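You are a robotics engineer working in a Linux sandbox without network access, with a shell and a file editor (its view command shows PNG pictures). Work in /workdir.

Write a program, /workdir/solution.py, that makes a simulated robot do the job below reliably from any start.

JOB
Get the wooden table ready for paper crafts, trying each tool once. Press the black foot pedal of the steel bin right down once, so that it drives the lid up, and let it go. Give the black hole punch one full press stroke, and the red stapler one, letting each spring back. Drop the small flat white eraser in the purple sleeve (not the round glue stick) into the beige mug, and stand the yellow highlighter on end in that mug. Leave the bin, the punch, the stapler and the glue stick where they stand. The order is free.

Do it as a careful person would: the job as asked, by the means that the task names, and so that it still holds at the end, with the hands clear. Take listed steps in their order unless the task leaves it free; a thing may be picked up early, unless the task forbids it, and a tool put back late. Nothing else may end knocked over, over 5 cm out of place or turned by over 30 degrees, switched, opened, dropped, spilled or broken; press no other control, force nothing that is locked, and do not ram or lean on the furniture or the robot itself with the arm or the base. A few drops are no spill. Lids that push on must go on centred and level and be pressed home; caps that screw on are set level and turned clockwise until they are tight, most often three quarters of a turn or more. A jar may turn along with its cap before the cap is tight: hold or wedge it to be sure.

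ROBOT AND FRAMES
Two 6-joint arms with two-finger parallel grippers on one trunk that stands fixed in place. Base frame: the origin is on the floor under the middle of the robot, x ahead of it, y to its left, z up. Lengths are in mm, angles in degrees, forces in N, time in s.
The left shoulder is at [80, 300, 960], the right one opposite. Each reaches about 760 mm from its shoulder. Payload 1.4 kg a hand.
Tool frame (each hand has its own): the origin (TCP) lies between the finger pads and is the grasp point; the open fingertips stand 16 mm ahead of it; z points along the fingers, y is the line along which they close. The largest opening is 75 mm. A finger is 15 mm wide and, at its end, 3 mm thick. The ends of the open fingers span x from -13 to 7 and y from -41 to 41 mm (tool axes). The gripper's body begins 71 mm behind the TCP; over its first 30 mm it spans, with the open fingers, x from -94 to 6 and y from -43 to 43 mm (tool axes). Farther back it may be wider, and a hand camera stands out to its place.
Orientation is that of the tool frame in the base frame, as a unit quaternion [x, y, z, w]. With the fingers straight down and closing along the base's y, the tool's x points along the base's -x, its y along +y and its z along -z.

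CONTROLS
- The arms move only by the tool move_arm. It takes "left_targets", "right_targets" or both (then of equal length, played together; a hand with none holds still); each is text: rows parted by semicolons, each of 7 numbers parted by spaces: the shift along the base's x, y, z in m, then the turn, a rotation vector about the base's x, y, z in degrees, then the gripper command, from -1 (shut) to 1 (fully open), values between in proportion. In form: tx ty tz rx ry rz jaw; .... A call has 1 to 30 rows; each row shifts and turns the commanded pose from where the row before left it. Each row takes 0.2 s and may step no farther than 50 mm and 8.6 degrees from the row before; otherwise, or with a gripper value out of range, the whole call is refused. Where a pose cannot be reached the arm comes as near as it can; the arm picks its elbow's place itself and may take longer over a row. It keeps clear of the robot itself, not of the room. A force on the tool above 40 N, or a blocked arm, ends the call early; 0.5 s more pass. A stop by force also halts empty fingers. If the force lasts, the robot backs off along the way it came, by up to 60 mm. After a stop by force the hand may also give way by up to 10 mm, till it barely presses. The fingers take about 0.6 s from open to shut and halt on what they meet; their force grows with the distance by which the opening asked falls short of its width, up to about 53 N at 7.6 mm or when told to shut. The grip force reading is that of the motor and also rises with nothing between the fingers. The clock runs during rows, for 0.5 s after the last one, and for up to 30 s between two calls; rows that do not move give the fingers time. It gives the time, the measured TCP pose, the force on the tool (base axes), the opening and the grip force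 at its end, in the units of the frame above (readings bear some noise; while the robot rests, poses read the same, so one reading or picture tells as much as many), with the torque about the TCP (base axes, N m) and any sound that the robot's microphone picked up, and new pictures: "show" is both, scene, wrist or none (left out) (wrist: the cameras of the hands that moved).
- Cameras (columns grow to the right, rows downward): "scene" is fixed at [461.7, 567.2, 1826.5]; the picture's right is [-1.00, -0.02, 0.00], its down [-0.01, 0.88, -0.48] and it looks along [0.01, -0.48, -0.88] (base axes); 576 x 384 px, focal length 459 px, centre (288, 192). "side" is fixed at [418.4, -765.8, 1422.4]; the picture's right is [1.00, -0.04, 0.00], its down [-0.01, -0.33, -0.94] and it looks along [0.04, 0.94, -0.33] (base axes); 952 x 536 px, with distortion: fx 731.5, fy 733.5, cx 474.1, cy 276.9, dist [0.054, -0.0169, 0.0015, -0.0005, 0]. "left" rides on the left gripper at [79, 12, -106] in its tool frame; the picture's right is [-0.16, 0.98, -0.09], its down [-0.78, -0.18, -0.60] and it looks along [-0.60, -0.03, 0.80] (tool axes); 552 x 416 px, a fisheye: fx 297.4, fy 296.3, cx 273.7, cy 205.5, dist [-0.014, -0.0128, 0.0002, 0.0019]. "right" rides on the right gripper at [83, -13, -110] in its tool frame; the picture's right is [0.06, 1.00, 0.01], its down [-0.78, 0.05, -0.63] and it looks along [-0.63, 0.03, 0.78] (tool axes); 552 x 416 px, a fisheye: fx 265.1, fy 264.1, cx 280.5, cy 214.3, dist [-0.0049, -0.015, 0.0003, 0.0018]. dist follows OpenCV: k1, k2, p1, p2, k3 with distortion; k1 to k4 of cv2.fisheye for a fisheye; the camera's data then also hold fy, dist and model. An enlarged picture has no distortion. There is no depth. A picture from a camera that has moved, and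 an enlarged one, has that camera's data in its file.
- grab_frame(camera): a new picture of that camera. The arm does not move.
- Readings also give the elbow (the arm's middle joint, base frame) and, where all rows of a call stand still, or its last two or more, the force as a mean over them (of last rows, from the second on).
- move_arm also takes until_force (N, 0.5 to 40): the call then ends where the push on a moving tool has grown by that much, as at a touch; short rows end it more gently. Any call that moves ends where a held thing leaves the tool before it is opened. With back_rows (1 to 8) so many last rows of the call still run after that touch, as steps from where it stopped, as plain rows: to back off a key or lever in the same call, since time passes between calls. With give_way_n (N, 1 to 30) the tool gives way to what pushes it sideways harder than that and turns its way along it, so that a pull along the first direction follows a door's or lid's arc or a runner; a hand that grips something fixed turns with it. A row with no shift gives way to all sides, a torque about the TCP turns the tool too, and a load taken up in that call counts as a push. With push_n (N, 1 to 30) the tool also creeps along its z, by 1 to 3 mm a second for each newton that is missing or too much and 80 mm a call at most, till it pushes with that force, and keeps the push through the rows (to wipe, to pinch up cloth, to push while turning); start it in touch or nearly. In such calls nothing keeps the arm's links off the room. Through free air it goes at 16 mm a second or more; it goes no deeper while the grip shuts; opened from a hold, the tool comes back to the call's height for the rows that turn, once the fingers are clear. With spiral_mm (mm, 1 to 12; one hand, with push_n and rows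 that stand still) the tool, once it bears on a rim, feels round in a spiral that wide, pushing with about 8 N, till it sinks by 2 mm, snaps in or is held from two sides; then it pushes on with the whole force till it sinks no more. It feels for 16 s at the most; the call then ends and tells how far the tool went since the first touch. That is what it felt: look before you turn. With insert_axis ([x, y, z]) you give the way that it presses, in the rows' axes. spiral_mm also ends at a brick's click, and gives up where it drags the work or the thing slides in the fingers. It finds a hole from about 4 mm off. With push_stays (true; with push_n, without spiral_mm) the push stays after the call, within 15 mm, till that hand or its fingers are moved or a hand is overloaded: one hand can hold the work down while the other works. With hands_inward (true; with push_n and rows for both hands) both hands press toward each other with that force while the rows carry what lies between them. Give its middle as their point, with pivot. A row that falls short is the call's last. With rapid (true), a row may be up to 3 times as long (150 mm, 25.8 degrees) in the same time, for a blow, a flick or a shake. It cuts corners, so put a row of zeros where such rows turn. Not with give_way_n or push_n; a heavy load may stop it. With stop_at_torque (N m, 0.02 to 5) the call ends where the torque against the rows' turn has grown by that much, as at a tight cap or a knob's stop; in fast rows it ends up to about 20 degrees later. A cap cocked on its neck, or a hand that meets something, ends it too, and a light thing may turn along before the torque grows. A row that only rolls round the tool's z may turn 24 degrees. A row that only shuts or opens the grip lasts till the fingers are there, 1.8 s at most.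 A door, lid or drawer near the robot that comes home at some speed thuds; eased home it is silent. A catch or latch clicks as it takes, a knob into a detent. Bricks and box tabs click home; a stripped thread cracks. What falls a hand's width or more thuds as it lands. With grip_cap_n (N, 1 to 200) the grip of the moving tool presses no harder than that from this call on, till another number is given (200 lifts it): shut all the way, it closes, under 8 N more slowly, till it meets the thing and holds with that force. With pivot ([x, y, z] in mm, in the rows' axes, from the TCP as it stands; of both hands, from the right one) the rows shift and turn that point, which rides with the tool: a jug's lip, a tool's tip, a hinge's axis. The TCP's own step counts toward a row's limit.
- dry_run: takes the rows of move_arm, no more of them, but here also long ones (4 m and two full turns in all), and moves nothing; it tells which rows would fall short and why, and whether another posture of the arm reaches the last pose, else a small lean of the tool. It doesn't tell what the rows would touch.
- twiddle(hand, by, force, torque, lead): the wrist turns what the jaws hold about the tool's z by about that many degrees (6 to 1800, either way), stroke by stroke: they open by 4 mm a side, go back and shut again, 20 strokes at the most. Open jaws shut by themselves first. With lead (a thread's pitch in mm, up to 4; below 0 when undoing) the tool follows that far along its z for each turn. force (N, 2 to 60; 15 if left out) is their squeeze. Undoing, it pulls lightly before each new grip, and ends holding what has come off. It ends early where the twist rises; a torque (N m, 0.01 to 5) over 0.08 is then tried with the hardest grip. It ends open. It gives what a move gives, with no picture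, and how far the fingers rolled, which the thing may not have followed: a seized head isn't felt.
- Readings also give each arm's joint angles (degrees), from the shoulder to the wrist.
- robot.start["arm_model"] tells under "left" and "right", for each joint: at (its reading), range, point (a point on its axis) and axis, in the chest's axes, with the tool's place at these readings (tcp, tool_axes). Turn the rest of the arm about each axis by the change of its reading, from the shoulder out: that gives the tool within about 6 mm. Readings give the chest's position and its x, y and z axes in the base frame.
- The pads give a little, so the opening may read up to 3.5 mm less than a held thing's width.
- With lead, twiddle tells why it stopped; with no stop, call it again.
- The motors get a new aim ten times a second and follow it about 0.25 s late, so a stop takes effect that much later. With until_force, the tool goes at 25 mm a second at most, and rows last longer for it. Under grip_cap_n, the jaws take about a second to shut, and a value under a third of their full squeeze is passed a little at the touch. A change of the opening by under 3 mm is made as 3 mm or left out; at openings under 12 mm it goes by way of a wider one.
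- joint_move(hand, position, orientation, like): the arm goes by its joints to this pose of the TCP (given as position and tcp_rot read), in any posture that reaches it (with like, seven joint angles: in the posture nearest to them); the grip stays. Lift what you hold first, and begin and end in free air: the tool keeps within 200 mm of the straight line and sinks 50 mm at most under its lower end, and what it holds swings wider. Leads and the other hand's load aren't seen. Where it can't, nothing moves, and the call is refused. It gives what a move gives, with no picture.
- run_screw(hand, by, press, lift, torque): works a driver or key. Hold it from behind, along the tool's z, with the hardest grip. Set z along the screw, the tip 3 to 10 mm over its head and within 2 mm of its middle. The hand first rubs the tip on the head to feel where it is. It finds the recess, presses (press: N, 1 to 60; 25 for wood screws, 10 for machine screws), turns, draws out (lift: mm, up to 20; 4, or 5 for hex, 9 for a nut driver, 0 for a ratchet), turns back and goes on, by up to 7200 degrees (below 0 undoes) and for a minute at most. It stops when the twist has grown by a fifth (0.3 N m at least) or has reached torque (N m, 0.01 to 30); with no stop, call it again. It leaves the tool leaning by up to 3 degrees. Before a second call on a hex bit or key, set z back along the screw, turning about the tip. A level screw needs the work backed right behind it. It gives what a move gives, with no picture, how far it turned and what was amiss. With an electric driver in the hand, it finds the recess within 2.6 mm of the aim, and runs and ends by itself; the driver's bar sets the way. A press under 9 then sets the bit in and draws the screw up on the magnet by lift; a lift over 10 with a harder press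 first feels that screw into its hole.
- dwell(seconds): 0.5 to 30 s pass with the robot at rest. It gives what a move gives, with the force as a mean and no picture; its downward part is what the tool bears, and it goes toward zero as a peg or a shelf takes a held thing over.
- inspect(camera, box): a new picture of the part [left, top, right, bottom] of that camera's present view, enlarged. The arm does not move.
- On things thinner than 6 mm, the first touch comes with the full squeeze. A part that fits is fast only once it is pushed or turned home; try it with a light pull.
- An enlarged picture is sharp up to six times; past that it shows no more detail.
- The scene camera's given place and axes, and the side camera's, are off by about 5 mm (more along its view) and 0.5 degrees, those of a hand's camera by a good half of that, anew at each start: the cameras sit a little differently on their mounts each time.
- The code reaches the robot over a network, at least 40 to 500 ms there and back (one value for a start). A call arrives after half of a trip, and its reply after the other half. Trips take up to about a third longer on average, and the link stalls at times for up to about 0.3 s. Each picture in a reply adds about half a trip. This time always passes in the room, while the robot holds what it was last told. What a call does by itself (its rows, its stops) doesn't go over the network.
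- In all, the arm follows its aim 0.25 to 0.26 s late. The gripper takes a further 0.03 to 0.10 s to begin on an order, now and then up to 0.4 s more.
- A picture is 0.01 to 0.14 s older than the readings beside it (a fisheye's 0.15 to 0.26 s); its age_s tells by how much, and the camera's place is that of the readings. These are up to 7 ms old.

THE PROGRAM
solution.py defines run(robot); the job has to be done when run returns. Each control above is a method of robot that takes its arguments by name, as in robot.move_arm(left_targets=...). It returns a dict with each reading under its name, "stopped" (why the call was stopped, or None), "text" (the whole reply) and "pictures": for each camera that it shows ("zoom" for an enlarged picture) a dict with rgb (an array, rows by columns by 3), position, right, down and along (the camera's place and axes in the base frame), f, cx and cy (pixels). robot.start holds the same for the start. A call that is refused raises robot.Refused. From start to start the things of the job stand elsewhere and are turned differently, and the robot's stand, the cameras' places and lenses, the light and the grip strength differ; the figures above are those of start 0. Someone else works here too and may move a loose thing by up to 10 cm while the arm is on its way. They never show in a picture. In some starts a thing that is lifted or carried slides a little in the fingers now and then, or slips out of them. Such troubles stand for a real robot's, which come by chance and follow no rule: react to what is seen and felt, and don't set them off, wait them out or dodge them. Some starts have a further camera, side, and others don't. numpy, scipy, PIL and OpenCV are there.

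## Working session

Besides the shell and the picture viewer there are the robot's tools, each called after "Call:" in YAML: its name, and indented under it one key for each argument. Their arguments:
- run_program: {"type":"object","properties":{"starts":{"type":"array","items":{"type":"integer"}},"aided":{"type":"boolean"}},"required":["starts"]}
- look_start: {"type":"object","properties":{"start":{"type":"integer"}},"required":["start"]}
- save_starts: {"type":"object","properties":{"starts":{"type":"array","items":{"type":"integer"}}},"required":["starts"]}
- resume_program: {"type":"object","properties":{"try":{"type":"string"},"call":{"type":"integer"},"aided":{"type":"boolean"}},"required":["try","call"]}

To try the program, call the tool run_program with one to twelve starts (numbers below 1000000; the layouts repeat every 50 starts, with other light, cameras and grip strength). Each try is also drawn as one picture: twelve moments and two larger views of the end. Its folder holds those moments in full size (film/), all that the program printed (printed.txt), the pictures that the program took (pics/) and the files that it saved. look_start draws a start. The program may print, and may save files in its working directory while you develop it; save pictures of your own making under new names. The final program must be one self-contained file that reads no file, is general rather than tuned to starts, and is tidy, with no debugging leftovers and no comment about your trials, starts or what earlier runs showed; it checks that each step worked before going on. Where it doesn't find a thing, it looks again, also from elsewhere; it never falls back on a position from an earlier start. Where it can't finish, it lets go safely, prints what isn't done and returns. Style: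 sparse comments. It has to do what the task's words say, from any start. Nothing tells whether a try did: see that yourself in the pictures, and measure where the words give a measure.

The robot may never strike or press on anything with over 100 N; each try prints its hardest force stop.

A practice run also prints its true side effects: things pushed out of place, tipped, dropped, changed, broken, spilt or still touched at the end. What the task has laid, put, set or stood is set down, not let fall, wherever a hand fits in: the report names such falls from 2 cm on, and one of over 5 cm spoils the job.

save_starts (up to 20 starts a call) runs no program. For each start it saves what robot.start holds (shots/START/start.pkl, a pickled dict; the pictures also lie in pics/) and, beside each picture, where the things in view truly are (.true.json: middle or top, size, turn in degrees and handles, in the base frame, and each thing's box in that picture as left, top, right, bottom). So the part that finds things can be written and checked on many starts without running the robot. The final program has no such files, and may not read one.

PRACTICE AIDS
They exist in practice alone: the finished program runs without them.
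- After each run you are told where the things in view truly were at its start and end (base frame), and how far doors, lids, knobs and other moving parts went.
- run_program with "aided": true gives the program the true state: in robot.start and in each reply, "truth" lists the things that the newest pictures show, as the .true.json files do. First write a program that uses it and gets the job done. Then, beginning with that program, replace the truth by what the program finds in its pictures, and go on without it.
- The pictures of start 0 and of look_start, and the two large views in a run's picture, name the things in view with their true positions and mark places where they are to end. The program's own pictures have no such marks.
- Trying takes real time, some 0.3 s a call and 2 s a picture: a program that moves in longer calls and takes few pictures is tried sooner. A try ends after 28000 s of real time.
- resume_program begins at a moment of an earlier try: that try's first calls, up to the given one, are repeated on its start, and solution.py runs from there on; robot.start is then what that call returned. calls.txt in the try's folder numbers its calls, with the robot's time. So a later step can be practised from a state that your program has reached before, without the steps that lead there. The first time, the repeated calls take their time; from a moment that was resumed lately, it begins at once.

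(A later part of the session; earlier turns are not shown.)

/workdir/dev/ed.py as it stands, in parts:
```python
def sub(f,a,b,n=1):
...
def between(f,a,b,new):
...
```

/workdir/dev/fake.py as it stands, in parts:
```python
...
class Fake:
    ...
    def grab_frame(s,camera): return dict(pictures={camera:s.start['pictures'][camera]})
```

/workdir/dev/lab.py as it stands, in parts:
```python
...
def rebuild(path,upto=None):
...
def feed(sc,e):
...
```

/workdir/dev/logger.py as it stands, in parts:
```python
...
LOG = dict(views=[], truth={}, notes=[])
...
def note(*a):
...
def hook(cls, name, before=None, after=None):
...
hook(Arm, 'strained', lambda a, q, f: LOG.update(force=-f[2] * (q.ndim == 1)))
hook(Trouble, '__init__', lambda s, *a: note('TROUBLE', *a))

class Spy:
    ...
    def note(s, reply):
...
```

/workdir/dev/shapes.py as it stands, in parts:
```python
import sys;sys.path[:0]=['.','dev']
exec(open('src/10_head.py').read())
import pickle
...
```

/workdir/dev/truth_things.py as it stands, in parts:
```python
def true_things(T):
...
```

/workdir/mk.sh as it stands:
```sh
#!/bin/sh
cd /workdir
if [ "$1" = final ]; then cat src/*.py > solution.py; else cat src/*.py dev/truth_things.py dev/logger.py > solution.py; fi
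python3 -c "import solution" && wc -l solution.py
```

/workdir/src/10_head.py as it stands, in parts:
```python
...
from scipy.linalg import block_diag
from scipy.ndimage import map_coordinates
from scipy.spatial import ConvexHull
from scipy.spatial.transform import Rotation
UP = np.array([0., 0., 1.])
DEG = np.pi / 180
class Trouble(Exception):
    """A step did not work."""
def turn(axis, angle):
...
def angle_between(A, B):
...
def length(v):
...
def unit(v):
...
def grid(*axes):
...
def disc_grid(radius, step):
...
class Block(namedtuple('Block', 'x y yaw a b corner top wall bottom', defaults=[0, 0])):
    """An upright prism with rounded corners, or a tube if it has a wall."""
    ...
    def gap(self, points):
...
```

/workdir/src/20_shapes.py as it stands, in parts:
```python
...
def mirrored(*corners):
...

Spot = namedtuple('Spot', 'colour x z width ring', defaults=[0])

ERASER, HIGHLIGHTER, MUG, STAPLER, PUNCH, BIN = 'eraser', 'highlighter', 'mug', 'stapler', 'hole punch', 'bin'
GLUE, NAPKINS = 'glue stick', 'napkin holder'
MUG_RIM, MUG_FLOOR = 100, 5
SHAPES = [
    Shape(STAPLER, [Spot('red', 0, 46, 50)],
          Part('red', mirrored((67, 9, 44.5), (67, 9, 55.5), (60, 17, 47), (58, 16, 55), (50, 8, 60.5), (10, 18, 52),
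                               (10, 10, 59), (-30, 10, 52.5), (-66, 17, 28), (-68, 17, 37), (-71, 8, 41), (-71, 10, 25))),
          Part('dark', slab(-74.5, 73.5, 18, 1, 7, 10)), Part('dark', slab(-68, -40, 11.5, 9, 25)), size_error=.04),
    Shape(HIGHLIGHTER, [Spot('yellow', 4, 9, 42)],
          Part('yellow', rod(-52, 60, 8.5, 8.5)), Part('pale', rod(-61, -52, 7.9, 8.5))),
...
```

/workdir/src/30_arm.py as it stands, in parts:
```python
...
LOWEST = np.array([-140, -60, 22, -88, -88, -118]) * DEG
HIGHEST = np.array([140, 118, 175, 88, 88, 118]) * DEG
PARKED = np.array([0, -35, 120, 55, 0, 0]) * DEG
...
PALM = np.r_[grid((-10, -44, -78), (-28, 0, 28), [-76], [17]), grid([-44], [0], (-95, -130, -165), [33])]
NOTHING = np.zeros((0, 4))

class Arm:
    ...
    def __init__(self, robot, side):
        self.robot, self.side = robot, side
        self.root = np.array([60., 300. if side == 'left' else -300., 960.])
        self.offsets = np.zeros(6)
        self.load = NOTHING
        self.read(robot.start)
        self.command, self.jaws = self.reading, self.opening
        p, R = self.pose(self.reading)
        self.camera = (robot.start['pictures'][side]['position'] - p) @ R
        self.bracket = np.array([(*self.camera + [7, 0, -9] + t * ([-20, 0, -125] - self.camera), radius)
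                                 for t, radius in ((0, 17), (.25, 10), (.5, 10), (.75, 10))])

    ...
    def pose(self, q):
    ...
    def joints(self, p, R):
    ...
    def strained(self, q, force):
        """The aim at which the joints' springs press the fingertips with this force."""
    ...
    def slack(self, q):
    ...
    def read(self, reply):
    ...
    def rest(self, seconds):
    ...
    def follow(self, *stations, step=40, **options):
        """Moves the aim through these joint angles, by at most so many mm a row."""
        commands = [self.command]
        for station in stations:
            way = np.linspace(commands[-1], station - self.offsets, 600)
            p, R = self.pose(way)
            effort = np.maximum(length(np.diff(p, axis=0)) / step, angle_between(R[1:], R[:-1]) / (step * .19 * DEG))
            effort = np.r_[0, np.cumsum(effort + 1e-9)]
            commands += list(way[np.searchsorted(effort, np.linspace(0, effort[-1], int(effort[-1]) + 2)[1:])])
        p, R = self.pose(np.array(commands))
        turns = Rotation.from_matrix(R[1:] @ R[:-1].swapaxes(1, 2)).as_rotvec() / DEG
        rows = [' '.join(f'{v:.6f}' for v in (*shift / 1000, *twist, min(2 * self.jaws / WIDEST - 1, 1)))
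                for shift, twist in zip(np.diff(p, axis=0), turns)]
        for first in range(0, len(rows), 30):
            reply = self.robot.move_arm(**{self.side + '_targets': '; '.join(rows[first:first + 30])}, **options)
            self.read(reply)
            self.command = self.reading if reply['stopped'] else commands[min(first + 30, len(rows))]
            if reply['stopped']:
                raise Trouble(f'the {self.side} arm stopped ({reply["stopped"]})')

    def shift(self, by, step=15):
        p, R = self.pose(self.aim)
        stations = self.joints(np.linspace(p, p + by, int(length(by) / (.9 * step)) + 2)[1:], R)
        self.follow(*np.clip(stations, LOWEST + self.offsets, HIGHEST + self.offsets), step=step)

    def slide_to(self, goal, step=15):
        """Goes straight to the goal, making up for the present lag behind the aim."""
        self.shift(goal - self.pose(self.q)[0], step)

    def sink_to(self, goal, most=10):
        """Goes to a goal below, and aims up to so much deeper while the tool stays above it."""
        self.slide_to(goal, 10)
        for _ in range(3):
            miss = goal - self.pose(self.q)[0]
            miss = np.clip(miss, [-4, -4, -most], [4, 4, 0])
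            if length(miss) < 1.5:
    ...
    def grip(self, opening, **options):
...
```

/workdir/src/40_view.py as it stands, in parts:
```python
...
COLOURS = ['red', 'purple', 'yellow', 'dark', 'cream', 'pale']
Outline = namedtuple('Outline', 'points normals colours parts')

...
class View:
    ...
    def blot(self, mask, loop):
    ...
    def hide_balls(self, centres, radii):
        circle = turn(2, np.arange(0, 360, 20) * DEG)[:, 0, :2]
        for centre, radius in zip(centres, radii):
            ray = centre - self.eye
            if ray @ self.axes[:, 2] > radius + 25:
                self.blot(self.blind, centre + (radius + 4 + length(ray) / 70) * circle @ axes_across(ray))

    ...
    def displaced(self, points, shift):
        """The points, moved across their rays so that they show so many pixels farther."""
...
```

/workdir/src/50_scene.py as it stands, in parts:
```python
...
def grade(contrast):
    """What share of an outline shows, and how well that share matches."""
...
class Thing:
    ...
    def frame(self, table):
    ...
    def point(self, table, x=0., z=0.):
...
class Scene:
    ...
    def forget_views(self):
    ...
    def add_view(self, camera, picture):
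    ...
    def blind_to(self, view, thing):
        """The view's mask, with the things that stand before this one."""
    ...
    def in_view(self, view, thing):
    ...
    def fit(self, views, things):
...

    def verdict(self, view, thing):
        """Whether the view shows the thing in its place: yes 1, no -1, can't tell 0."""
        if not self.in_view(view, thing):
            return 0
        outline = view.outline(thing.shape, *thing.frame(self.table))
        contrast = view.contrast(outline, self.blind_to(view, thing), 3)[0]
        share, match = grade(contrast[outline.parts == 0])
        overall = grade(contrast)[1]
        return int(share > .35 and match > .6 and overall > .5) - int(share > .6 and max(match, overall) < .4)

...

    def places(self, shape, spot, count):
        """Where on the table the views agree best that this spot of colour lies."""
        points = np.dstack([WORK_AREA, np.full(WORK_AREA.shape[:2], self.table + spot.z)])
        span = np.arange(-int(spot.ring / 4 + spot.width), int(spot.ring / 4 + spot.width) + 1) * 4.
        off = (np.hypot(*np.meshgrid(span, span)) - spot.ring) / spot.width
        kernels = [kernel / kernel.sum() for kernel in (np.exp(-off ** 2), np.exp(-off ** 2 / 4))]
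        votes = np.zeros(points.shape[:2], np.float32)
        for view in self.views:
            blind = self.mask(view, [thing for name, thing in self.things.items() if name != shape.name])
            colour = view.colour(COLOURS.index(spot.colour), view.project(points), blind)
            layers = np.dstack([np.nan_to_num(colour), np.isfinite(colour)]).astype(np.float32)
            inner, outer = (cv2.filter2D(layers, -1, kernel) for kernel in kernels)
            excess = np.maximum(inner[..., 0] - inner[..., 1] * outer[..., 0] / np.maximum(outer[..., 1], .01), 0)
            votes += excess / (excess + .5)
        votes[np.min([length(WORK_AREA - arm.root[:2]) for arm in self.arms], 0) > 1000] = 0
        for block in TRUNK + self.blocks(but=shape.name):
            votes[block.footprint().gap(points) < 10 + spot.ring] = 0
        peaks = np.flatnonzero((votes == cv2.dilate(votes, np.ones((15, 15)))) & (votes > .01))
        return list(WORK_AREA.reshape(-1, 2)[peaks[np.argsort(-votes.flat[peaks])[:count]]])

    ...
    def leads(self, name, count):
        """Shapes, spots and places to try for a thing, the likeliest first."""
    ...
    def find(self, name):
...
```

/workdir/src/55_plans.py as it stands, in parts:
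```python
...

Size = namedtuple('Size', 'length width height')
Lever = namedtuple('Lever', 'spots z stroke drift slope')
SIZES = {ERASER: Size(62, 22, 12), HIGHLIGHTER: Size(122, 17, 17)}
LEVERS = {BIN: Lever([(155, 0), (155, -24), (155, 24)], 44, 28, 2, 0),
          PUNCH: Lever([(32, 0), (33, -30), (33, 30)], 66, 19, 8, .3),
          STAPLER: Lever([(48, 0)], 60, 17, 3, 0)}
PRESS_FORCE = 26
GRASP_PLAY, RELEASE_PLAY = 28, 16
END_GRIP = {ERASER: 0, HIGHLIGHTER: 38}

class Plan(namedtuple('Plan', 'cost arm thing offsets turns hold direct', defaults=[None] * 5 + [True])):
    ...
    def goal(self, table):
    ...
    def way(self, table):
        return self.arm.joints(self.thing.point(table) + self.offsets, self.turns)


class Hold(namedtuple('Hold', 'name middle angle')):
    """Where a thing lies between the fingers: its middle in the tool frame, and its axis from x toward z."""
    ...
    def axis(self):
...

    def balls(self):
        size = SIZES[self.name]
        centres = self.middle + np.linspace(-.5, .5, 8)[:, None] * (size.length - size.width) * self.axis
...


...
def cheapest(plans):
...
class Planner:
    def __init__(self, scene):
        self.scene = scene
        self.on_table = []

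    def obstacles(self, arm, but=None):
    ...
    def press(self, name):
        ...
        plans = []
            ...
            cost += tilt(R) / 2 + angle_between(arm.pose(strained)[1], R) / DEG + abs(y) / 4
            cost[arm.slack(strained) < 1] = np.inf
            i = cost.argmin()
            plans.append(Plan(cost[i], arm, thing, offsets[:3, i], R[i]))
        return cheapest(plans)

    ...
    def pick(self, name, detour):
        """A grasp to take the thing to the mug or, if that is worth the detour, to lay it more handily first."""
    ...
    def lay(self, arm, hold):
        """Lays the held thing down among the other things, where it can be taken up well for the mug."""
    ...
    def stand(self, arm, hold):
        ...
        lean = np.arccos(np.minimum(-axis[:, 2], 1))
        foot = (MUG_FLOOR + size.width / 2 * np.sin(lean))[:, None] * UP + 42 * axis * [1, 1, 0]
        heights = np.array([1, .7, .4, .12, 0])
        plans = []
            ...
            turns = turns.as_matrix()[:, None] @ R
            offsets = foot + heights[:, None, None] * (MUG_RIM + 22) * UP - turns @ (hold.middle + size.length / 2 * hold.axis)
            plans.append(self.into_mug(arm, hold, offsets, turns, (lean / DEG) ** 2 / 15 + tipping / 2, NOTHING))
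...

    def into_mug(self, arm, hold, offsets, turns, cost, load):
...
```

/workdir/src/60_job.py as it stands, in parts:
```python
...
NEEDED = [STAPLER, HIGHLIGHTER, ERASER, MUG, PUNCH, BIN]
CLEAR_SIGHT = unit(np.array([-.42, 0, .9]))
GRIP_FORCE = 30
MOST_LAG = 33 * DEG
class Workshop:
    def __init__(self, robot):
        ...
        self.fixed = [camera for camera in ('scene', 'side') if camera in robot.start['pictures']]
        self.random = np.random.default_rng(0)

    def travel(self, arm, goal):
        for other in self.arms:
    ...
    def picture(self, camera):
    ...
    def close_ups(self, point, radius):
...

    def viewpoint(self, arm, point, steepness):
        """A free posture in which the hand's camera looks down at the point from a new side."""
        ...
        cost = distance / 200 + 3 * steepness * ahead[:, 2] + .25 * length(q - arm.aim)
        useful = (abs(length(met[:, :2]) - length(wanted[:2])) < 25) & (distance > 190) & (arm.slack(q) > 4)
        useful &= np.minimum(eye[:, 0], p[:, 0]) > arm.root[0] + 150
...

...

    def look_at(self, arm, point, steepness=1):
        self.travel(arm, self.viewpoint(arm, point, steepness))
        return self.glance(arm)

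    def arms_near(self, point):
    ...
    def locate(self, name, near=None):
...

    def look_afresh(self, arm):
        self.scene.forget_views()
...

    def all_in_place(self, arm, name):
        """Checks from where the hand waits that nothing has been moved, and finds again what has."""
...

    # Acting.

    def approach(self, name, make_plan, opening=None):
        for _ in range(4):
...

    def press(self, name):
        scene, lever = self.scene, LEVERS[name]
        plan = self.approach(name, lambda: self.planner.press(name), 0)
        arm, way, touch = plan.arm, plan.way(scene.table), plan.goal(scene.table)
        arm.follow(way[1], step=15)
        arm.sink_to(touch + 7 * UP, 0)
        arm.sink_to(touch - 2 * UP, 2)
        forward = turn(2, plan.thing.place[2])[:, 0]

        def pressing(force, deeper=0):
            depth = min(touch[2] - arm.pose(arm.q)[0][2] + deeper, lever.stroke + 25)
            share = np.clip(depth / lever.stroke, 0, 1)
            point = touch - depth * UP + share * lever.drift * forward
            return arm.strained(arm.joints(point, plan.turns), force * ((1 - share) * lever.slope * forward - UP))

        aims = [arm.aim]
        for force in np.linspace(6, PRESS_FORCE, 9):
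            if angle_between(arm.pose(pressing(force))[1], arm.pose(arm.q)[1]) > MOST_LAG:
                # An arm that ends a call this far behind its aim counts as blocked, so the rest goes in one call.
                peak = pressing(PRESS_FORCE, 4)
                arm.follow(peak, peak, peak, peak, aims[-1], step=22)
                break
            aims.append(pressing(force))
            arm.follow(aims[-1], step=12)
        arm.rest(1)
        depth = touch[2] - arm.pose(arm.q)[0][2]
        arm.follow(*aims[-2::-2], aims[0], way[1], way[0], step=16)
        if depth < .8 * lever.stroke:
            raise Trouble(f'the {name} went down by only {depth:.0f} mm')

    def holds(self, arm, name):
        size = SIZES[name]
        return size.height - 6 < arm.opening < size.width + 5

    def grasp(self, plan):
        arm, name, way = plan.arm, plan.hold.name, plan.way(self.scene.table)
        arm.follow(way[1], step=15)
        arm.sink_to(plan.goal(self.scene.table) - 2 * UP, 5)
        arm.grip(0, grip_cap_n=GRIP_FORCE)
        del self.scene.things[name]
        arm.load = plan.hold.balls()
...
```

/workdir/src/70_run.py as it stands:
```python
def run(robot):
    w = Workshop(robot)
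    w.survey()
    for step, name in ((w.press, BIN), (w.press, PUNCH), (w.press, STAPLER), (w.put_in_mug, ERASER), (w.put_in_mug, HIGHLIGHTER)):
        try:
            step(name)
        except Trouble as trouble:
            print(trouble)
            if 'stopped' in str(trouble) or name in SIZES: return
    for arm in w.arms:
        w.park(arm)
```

View /workdir/view/a.png

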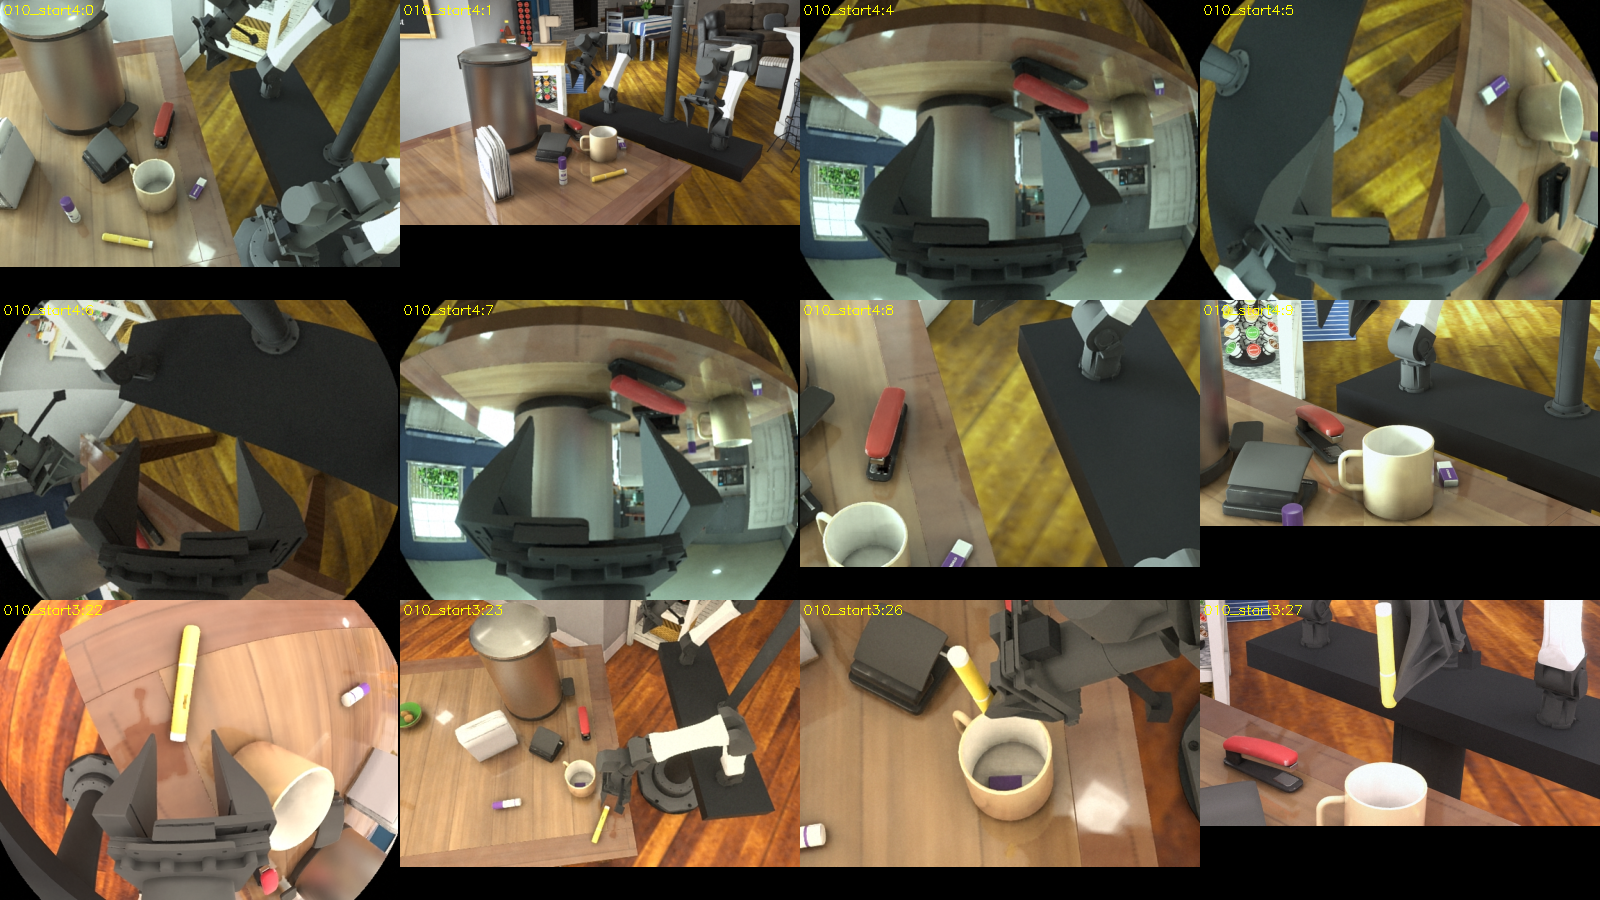

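```bash
cd /workdir; cat > /tmp/e.py <<'EOF'
exec(open('/workdir/dev/ed.py').read())
sub('src/10_head.py','from scipy.ndimage import map_coordinates\n','')
f='src/30_arm.py'
sub(f,"        self.load = NOTHING\n","        self.load, self.stopped = NOTHING, False\n")
between(f,"            self.command = self.reading if reply","    def shift(","""            self.command = self.reading if reply['stopped'] else commands[min(first + 30, len(rows))]
            if reply['stopped']:
                self.get_clear()
                raise Trouble(f'the {self.side} arm {reply["stopped"]}')

    def get_clear(self):
        \"\"\"Rises after a stop and finds its aim again: the lags on the way up and on the way down cancel.\"\"\"
        if self.stopped:
            return
        self.stopped, lags = True, []
        try:
            for rise in (70, -20):
                self.shift(rise * UP)
                lags.append(self.command - self.reading)
            self.command = self.command - np.mean(lags, 0)
        finally:
            self.stopped = False

""")
f='src/50_scene.py'
between(f,"    def verdict(","    def places(",'''    def verdict(self, view, thing, reach=0):
        """Whether the view shows the thing in its place, or within reach of it: yes 1, no -1, can't tell 0."""
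        if not self.in_view(view, thing):
            return 0
        outline, blind = view.outline(thing.shape, *thing.frame(self.table)), self.blind_to(view, thing)
        shift = view.slide(outline, blind, reach, 2)[1] if reach else np.zeros(2)
        contrast = view.contrast(outline, blind, 3, shift[None])[0]
        share, match = grade(contrast[outline.parts == 0])
        overall = grade(contrast)[1]
        return int(share > .35 and match > .6 and overall > .5) - int(share > .6 and max(match, overall) < .4)

    def votes(self, name, reach=0):
        return sum(self.verdict(view, self.things[name], reach) for view in self.views)

    def mouth(self, view):
        """The view's mask for what shows through the mug's mouth."""
        outside = np.zeros_like(view.blind)
        view.blot(outside, self.things[MUG].point(self.table, z=MUG_RIM) + 43 * CIRCLE)
        return np.where(np.isnan(outside), view.blind, np.float32(np.nan))

    def shows_in_mug(self, view, name):
        colour = np.split(view.maps, len(COLOURS))[COLOURS.index(shape_of(name).spots[0].colour)]
        colour = colour[np.isfinite(self.mouth(view))]
        grain = view.grain(self.things[MUG].point(self.table, z=MUG_RIM / 2))
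        return len(colour) > 0 and (colour > np.percentile(colour, 30) + .6).sum() * grain ** 2 > 70

    def on_mug_floor(self, view, name):
        """Where the thing lies in the mug, as a block about the mug's middle."""
        floor, blind = self.things[MUG].point(self.table, z=MUG_FLOOR), self.mouth(view)
        fits = [(*view.slide(view.outline(shape_of(name), floor, turn(2, yaw)), blind, 24, 2), yaw)
                for yaw in np.arange(0, 360, 10) * DEG]
        _, shift, yaw = max(fits, key=lambda fit: fit[0])
        x, y, _ = view.displaced(floor[None], shift)[0] - floor
        return Block(x, y, yaw, SIZES[name].length / 2, SIZES[name].width / 2, 0, MUG_RIM, 0, -MUG_RIM)

    def in_hand(self, arm, hold):
        """The hold that fits the views best, if the thing may have swung or slid between the fingers."""
        (p, R), size = arm.pose(arm.q), SIZES[hold.name]

        def evidence(change):
            swing, slide, lift, flip = change
            changed = hold.changed(swing * DEG, slide, lift)
            axes = R @ turn(1, -changed.angle) @ turn(2, flip * DEG)
            origin = p + R @ changed.middle - size.height / 2 * axes[:, 2]
            return sum(view.slide(view.outline(shape_of(hold.name), origin, axes), view.blind, 3 if view.arm else 6, 2)[0]
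                       for view in self.views) - length(change[:3]) / 10

        best = np.zeros(4)
        for steps in (grid(range(-39, 40, 3), [0], [0], [0]), grid([0], range(-96, 49, 4), [0], (0, 180)),
                      grid((-3, -1.5, 0, 1.5, 3), [0], (-3, 0, 3), [0])):
            best = max(best + steps, key=evidence)
        return hold.changed(best[0] * DEG, *best[1:3])

''')
sub(f,"""            layers = np.dstack([np.nan_to_num(colour), np.isfinite(colour)]).astype(np.float32)
""","""            layers = np.dstack([np.nan_to_num(colour), np.isfinite(colour)]).astype(np.float32)
            if spot.slim:
                broad = cv2.morphologyEx(np.nan_to_num(colour, nan=9), cv2.MORPH_OPEN, np.ones((11, 11)))
                layers[..., 0] = np.maximum(layers[..., 0] - broad, 0)
""")
f='src/20_shapes.py'
sub(f,"Spot = namedtuple('Spot', 'colour x z width ring', defaults=[0])","Spot = namedtuple('Spot', 'colour x z width ring slim', defaults=[0, False])\nSize = namedtuple('Size', 'length width height')")
sub(f,"Spot('yellow', 4, 9, 42)","Spot('yellow', 4, 9, 42, slim=True)")
sub(f,"MUG_RIM, MUG_FLOOR = 100, 5\n","MUG_RIM, MUG_FLOOR = 100, 5\nSIZES = {ERASER: Size(62, 22, 12), HIGHLIGHTER: Size(122, 17, 17)}\n")
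s=open(f).read().rstrip('\n')
open(f,'w').write(s+"\n\n\ndef shape_of(name):\n    return next(shape for shape in SHAPES if shape.name == name)\n\n\n")
f='src/40_view.py'
sub(f,"Outline = named","CIRCLE = turn(2, np.arange(0, 360, 20) * DEG)[:, 0]\nOutline = named")
sub(f,"        circle = turn(2, np.arange(0, 360, 20) * DEG)[:, 0, :2]\n","")
sub(f,"* circle @","* CIRCLE[:, :2] @")
f='src/55_plans.py'
sub(f,"Size = namedtuple('Size', 'length width height')\n","")
sub(f,"SIZES = {ERASER: Size(62, 22, 12), HIGHLIGHTER: Size(122, 17, 17)}\n","")
sub(f,"Lever([(32, 0), (33, -30), (33, 30)], 66, 19, 8, .3)","Lever([(30, 0), (31, -30), (31, 30)], 70, 18, 9, .14)")
sub(f,"HIGHLIGHTER: 38}","HIGHLIGHTER: 42}")
sub(f,"""        return self.arm.joints(self.thing.point(table) + self.offsets, self.turns)
""","""        way = self.arm.joints(self.thing.point(table) + self.offsets, self.turns)
        if self.arm.slack(way).min() < -6:
            raise Trouble(f'the way is out of reach of the {self.arm.side} arm')
        return way
""")
sub(f,"""    def balls(self):
        size = SIZES[self.name]""","""    def changed(self, swing, slide, lift):
        angle = self.angle + swing
        return Hold(self.name, turn(1, -swing) @ self.middle + turn(1, -angle) @ [slide, 0, lift], angle)

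    def balls(self):
        size = SIZES[self.name]""")
sub(f,"        self.on_table = []\n","        self.on_table, self.in_mug = [], []\n")
sub(f,"""            cost[arm.slack(strained) < 1] = np.inf
""","""            flank = (unit(UP - 2 * lever.slope * axes[:, 0]) @ R @ FLANKS.T).min(1)
            cost += 150 * np.maximum(.3 - flank, 0) * (lever.slope > 0)
            cost[arm.slack(strained) < 1] = np.inf
""")
sub('src/30_arm.py',"NOTHING = np","FLANKS = mirrored((0, .45, -1))\nNOTHING = np")
between(f,"        foot = (MUG_FLOOR","        heights =","""        feet = disc_grid(29, 4) @ np.eye(2, 3)
        at_rim = feet + (MUG_RIM * axis / axis[:, 2:])[:, None]
        squeeze = np.maximum(length(at_rim[..., :2]) - 22, 0) ** 2 / 8 + length(feet) / 6
        for block in self.in_mug:
            squeeze += np.clip(16 - block.gap(feet), 0, 14)
        foot = feet[squeeze.argmin(1)] + (MUG_FLOOR + size.width / 2 * np.sin(lean))[:, None] * UP
        cost = (lean / DEG) ** 2 / 15 + squeeze.min(1) / 2
        end = hold.middle + size.length / 2 * hold.axis
""")
between(f,"            offsets = foot + heights","        return cheapest(plans)","""            offsets = foot + heights[:, None, None] * (MUG_RIM + 22) * UP - turns @ end
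            plans.append(self.into_mug(arm, hold, offsets, turns, cost + tipping / 2, NOTHING))
""")
f='src/60_job.py'
sub(f,"CLEAR_SIGHT = unit(np.array([-.42, 0, .9]))\n","")
sub(f,"        self.random = np.random.default_rng(0)\n","        self.random = np.random.default_rng(0)\n        self.held = None\n")
between(f,"    def viewpoint(","        useful = (abs",'''    def viewpoint(self, arm, point, steep):
        """A free posture in which the hand's camera looks past the fingers at the point, from a new side."""
        q = self.random.uniform(LOWEST + 6 * DEG, HIGHEST - 6 * DEG, (60000, 6)) * [0, 1, 1, 1, .7, 1]
        sights = self.random.uniform([-.34, -.5, .9], [-.24, .5, .9], (len(q), 3)) if steep else np.array([[-.42, 0, .9]])
        p, R = arm.pose(q)
        eye, ahead = p + R @ arm.camera, (R @ unit(sights)[..., None])[..., 0]
        distance = (eye[:, 2] - point[2]) / np.maximum(-ahead[:, 2], .01)
        met, wanted = eye + distance[:, None] * ahead - arm.root, point - arm.root
        q[:, 0] = np.arctan2(wanted[1], wanted[0]) - np.arctan2(met[:, 1], met[:, 0])
        cost = distance / 200 + 3 * ahead[:, 2] + 10 * steep * length(ahead[:, :2]) + .25 * length(q - arm.aim)
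''')
sub(f,"""    def look_at(self, arm, point, steepness=1):
        self.travel(arm, self.viewpoint(arm, point, steepness))""","""    def look_at(self, arm, point, steep=False):
        self.travel(arm, self.viewpoint(arm, point, steep))""")
between(f,"    def look_afresh(","    def all_in_place(","")
between(f,"    # Acting.","    def approach(",'''    def still_there(self, arm, name):
        """A last look before the hand acts; a thing that has gone is forgotten."""
        scene = self.scene
        scene.forget_views()
        for camera in [arm.side] + self.fixed:
            scene.add_view(camera, self.robot.grab_frame(camera=camera)['pictures'][camera])
            if scene.votes(name, 8) > 0:
                break
        if scene.votes(name, 8) < 0:
            del scene.things[name]
        scene.forget_views()
        return name in scene.things

    def find_again(self, name, near):
        scene = self.scene
        scene.forget_views()
        self.look_at(self.arms_near(near)[0], np.r_[near[:2], scene.table])
        for camera in self.fixed:
            self.picture(camera)
        return scene.find(name)

    def look_into_mug(self, arm, name):
        scene = self.scene
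        scene.forget_views()
        floor = scene.things[MUG].point(scene.table, z=MUG_FLOOR)
        for attempt in range(3):
            views = self.close_ups(floor + 60 * UP, 110) if attempt == 1 else [self.look_at(arm, floor, steep=True)]
            for view in views:
                if scene.shows_in_mug(view, name):
                    if name == ERASER:
                        self.planner.in_mug = [scene.on_mug_floor(view, name)]
                    return True
        return False

    # Acting.

''')
between(f,"    def press(",None,'''    def press(self, name):
        scene, lever = self.scene, LEVERS[name]
        plan = self.approach(name, lambda: self.planner.press(name), 0)
        arm, way, touch = plan.arm, plan.way(scene.table), plan.goal(scene.table)
        arm.follow(way[1], step=15)
        arm.sink_to(touch + 8 * UP, 0)
        if not self.still_there(arm, name):
            arm.follow(way[0], step=15)
            self.find_again(name, touch)
            raise Trouble(f'the {name} has been moved')
        arm.slide_to(touch - 3 * UP, 6)
        aims, depths = [way[0], way[1], arm.aim], [0, 0]
        try:
            self.bear_down(plan, touch, aims, depths)
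            arm.rest(1)
            arm.follow(*aims[-2:2:-2], *aims[2::-1], step=16)
        except Trouble as trouble:
            print(trouble)
        if max(depths) < lever.stroke + 1:
            raise Trouble(f'the {name} went down by only {max(depths):.0f} mm')

    def bear_down(self, plan, touch, aims, depths):
        """Raises the force step by step till the lever yields no more, noting the aims and the depths reached."""
        arm, lever, forward = plan.arm, LEVERS[plan.thing.shape.name], turn(2, plan.thing.place[2])[:, 0]
        top = np.r_[touch[:2], arm.pose(arm.q)[0][2]]

        def on_lever(depth):
            return top - depth * UP + np.clip(depth / lever.stroke, 0, 1) * lever.drift * forward

        def pressing(force, depth):
            slope = np.clip(1 - depth / lever.stroke, 0, 1) * lever.slope
            return arm.strained(arm.joints(on_lever(depth) - slip / 2, plan.turns), force * (slope * forward - UP))

        slip = np.zeros(3)
        for force in np.linspace(3.5, PRESS_FORCE, 10):
            aim = pressing(force, depths[-1])
            last = angle_between(arm.pose(aim)[1], arm.pose(arm.q)[1]) > MOST_LAG
            if last:
                # An arm that stays this far behind its aim counts as blocked, so the last push is a brief one.
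                peak = pressing(min(force + 3, PRESS_FORCE), max(depths[-1], lever.stroke + 10))
                arm.follow(peak, peak, peak, aims[-1], step=22)
            else:
                aims.append(aim)
                arm.follow(aim, step=12)
            tip = arm.pose(arm.q)[0]
            slip = tip - on_lever(top[2] - tip[2])
            if length(slip) > 18 or top[2] - tip[2] > lever.stroke + 28:
                break
            depths.append(top[2] - tip[2])
            if last or depths[-3] > max(lever.stroke, depths[-1] - 6.5):
                break

    def holding(self):
        if self.held:
            arm, size = self.held.arm, SIZES[self.held.hold.name]
            if arm.jaws > 0 or not size.height - 6 < arm.opening < size.width + 5:
                self.held, arm.load = None, NOTHING
        return self.held is not None

    def take(self, name, detour):
        scene, opening = self.scene, SIZES[name].width + GRASP_PLAY
        plan = self.approach(name, lambda: self.planner.pick(name, detour), opening)
        arm, way = plan.arm, plan.way(scene.table)
        arm.follow(way[1], step=15)
        arm.sink_to(plan.goal(scene.table) - 2 * UP, 5)
        if self.still_there(arm, name):
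            del scene.things[name]
            self.held, arm.load = plan, plan.hold.balls()
            arm.grip(0, grip_cap_n=GRIP_FORCE)
            if not self.holding():
                arm.grip(opening)
        arm.follow(*way[-2::-1], step=15)
        if not self.holding():
            raise Trouble(f'the {name} is not in the hand')

    def let_go(self, plan, deeper, into=None):
        arm, name, way = plan.arm, plan.hold.name, plan.way(self.scene.table)
        arm.follow(*way[:-1], step=15)
        arm.sink_to(plan.goal(self.scene.table) - deeper * UP, deeper)
        miss = length(arm.pose(arm.q)[0] - plan.goal(self.scene.table))
        if not into or self.still_there(arm, into) and miss < 25:
            arm.grip(SIZES[name].width + RELEASE_PLAY)
        kept = self.holding()
        arm.follow(*way[-2::-1], step=12)
        if kept:
            raise Trouble(f'the {name} did not go into the {into}')

    def lay_down(self):
        plan = self.planner.lay(self.held.arm, self.held.hold)
        if not np.isfinite(plan.cost):
            plan = self.held
        self.travel(plan.arm, plan.way(self.scene.table)[0])
        self.let_go(plan, 2)

    def deliver(self):
        """Takes the held thing to the mug; if it has shifted badly in the fingers, it is laid down instead."""
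        scene, planner, arm = self.scene, self.planner, self.held.arm
        for _ in range(3):
            plan = self.approach(MUG, lambda: planner.deliver(arm, self.held.hold))
            self.close_ups(arm.pose(arm.q)[0] - 40 * UP, 130)
            hold = scene.in_hand(arm, plan.hold)
            if length(hold.balls() - plan.hold.balls()).max() < 6:
                break
            self.held, arm.load = self.held._replace(hold=hold), hold.balls()
            if planner.deliver(arm, hold).cost > plan.cost + 50:
                return self.lay_down()
        self.let_go(plan, 4 * (hold.name == HIGHLIGHTER), MUG)

    def put_in_mug(self, name):
        scene = self.scene
        self.locate(MUG)
        self.locate(name)
        for attempt in range(8):
            mug = scene.things[MUG].point(scene.table)
            try:
                if not self.holding():
                    self.take(name, 50 + 15 * attempt)
                if self.held.direct:
                    self.deliver()
                else:
                    self.lay_down()
            except Trouble as trouble:
                print(trouble)
            arm = max(self.arms, key=lambda arm: length(arm.command - PARKED))
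            hand, lost = arm.pose(arm.q)[0], not self.holding() and name not in scene.things
            if MUG not in scene.things and not self.find_again(MUG, mug):
                self.locate(MUG, mug)
            if lost and length(hand[:2] - scene.things[MUG].place[:2]) < 110 and self.look_into_mug(arm, name):
                return
            if lost and not self.find_again(name, hand):
                self.locate(name, hand)
        raise Trouble(f'the {name} did not get into the mug')


''')
open('src/70_run.py','w').write('''def attempt(robot, tries, step, *arguments):
    for _ in range(tries):
        try:
            step(*arguments)
            return True
        except (Trouble, robot.Refused) as trouble:
            print(trouble)
    return False


def run(robot):
    shop = Workshop(robot)
    attempt(robot, 2, shop.survey)
    undone = [f'pressing the {name}' for name in LEVERS if not attempt(robot, 3, shop.press, name)]
    for name in (ERASER, HIGHLIGHTER):
        if not attempt(robot, 1, shop.put_in_mug, name):
            undone.append(f'putting the {name} into the mug')
        if shop.holding():
            attempt(robot, 2, shop.lay_down)
    for arm in shop.arms:
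        if not attempt(robot, 2, shop.park, arm):
            undone.append(f'taking the {arm.side} hand away')
    print('Not done: ' + ', '.join(undone) if undone else 'Done.')
''')
f='dev/logger.py'
sub(f,"hook(Trouble,","""hook(Workshop, 'still_there', None, lambda r, s, a, n: r or note('GONE', n))
def _inhand(r, s, a, h):
    p, R = a.pose(a.q); T = LOG['truth']; e = ''
    if h.name in T and 'mug' in T:
        W, z = true_things(T); e = (T[h.name]['centre'] + np.r_[(s.things[MUG].place - W[MUG].place)[:2], s.table - z] - p) @ R
    note('in hand', h.name, h.middle, round(h.angle / DEG), '->', r.middle, round(r.angle / DEG), 'true', e)
hook(Scene, 'in_hand', None, _inhand)
def _floor(r, s, v, n):
    T = LOG['truth']; e = ''
    if n in T and 'mug' in T: e = np.r_[T[n]['centre'][:2] - true_things(T)[0][MUG].place[:2], T[n]['yaw'] % 360]
    note('on floor', np.r_[r[:2], r[2] / DEG], 'true', e, 'eye', v.eye - s.things[MUG].point(s.table))
hook(Scene, 'on_mug_floor', None, _floor)
hook(Scene, 'shows_in_mug', None, lambda r, s, v, n: note('shows', n, r))
hook(Workshop, 'bear_down', None, lambda r, s, p, t, a, d: note('depths', p.thing.shape.name, np.array(d[2:])))
hook(Workshop, 'lay_down', lambda s: (note('LAY'), LOG.pop('plan', 0)))
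hook(Trouble,""")
EOF
python3 /tmp/e.py && ./mk.sh; cat > dev/rank.py <<'EOF'
exec(open('dev/lab.py').read())
for p in sys.argv[1:]:
    sc,L=rebuild(p,0);n=max(i for i,v in enumerate(L['views']) if not v[5])+1
    for e in L['views'][:n]: feed(sc,e)
    W,z=true_things({**L['truth'],**L['views'][n-1][3]});o=[]
    for k in NEEDED:
        if k not in W: continue
        d=[length(pl-W[k].point(0,sp.x)[:2]) for sh,sp,pl in sc.leads(k,4)]
        o.append(f"{k[:3]}:{next((i for i,x in enumerate(d) if x<40),'NONE')}")
    print(p,n,*o,flush=True)
EOF
python3 dev/rank.py runs/010_start{0,1,2,3,4,14}
```

```text
1471 solution.py
runs/010_start0 7 sta:0 hig:0 era:0 mug:0 hol:0 bin:2
runs/010_start1 7 sta:0 hig:0 era:0 mug:0 hol:0 bin:2
runs/010_start2 7 sta:0 hig:0 era:0 mug:0 hol:0 bin:3
runs/010_start3 7 sta:0 hig:0 era:0 mug:0 hol:NONE bin:0
runs/010_start4 7 sta:0 hig:0 era:0 mug:0 hol:0 bin:0
runs/010_start14 7 sta:0 hig:0 era:0 mug:0 hol:1 bin:0
```

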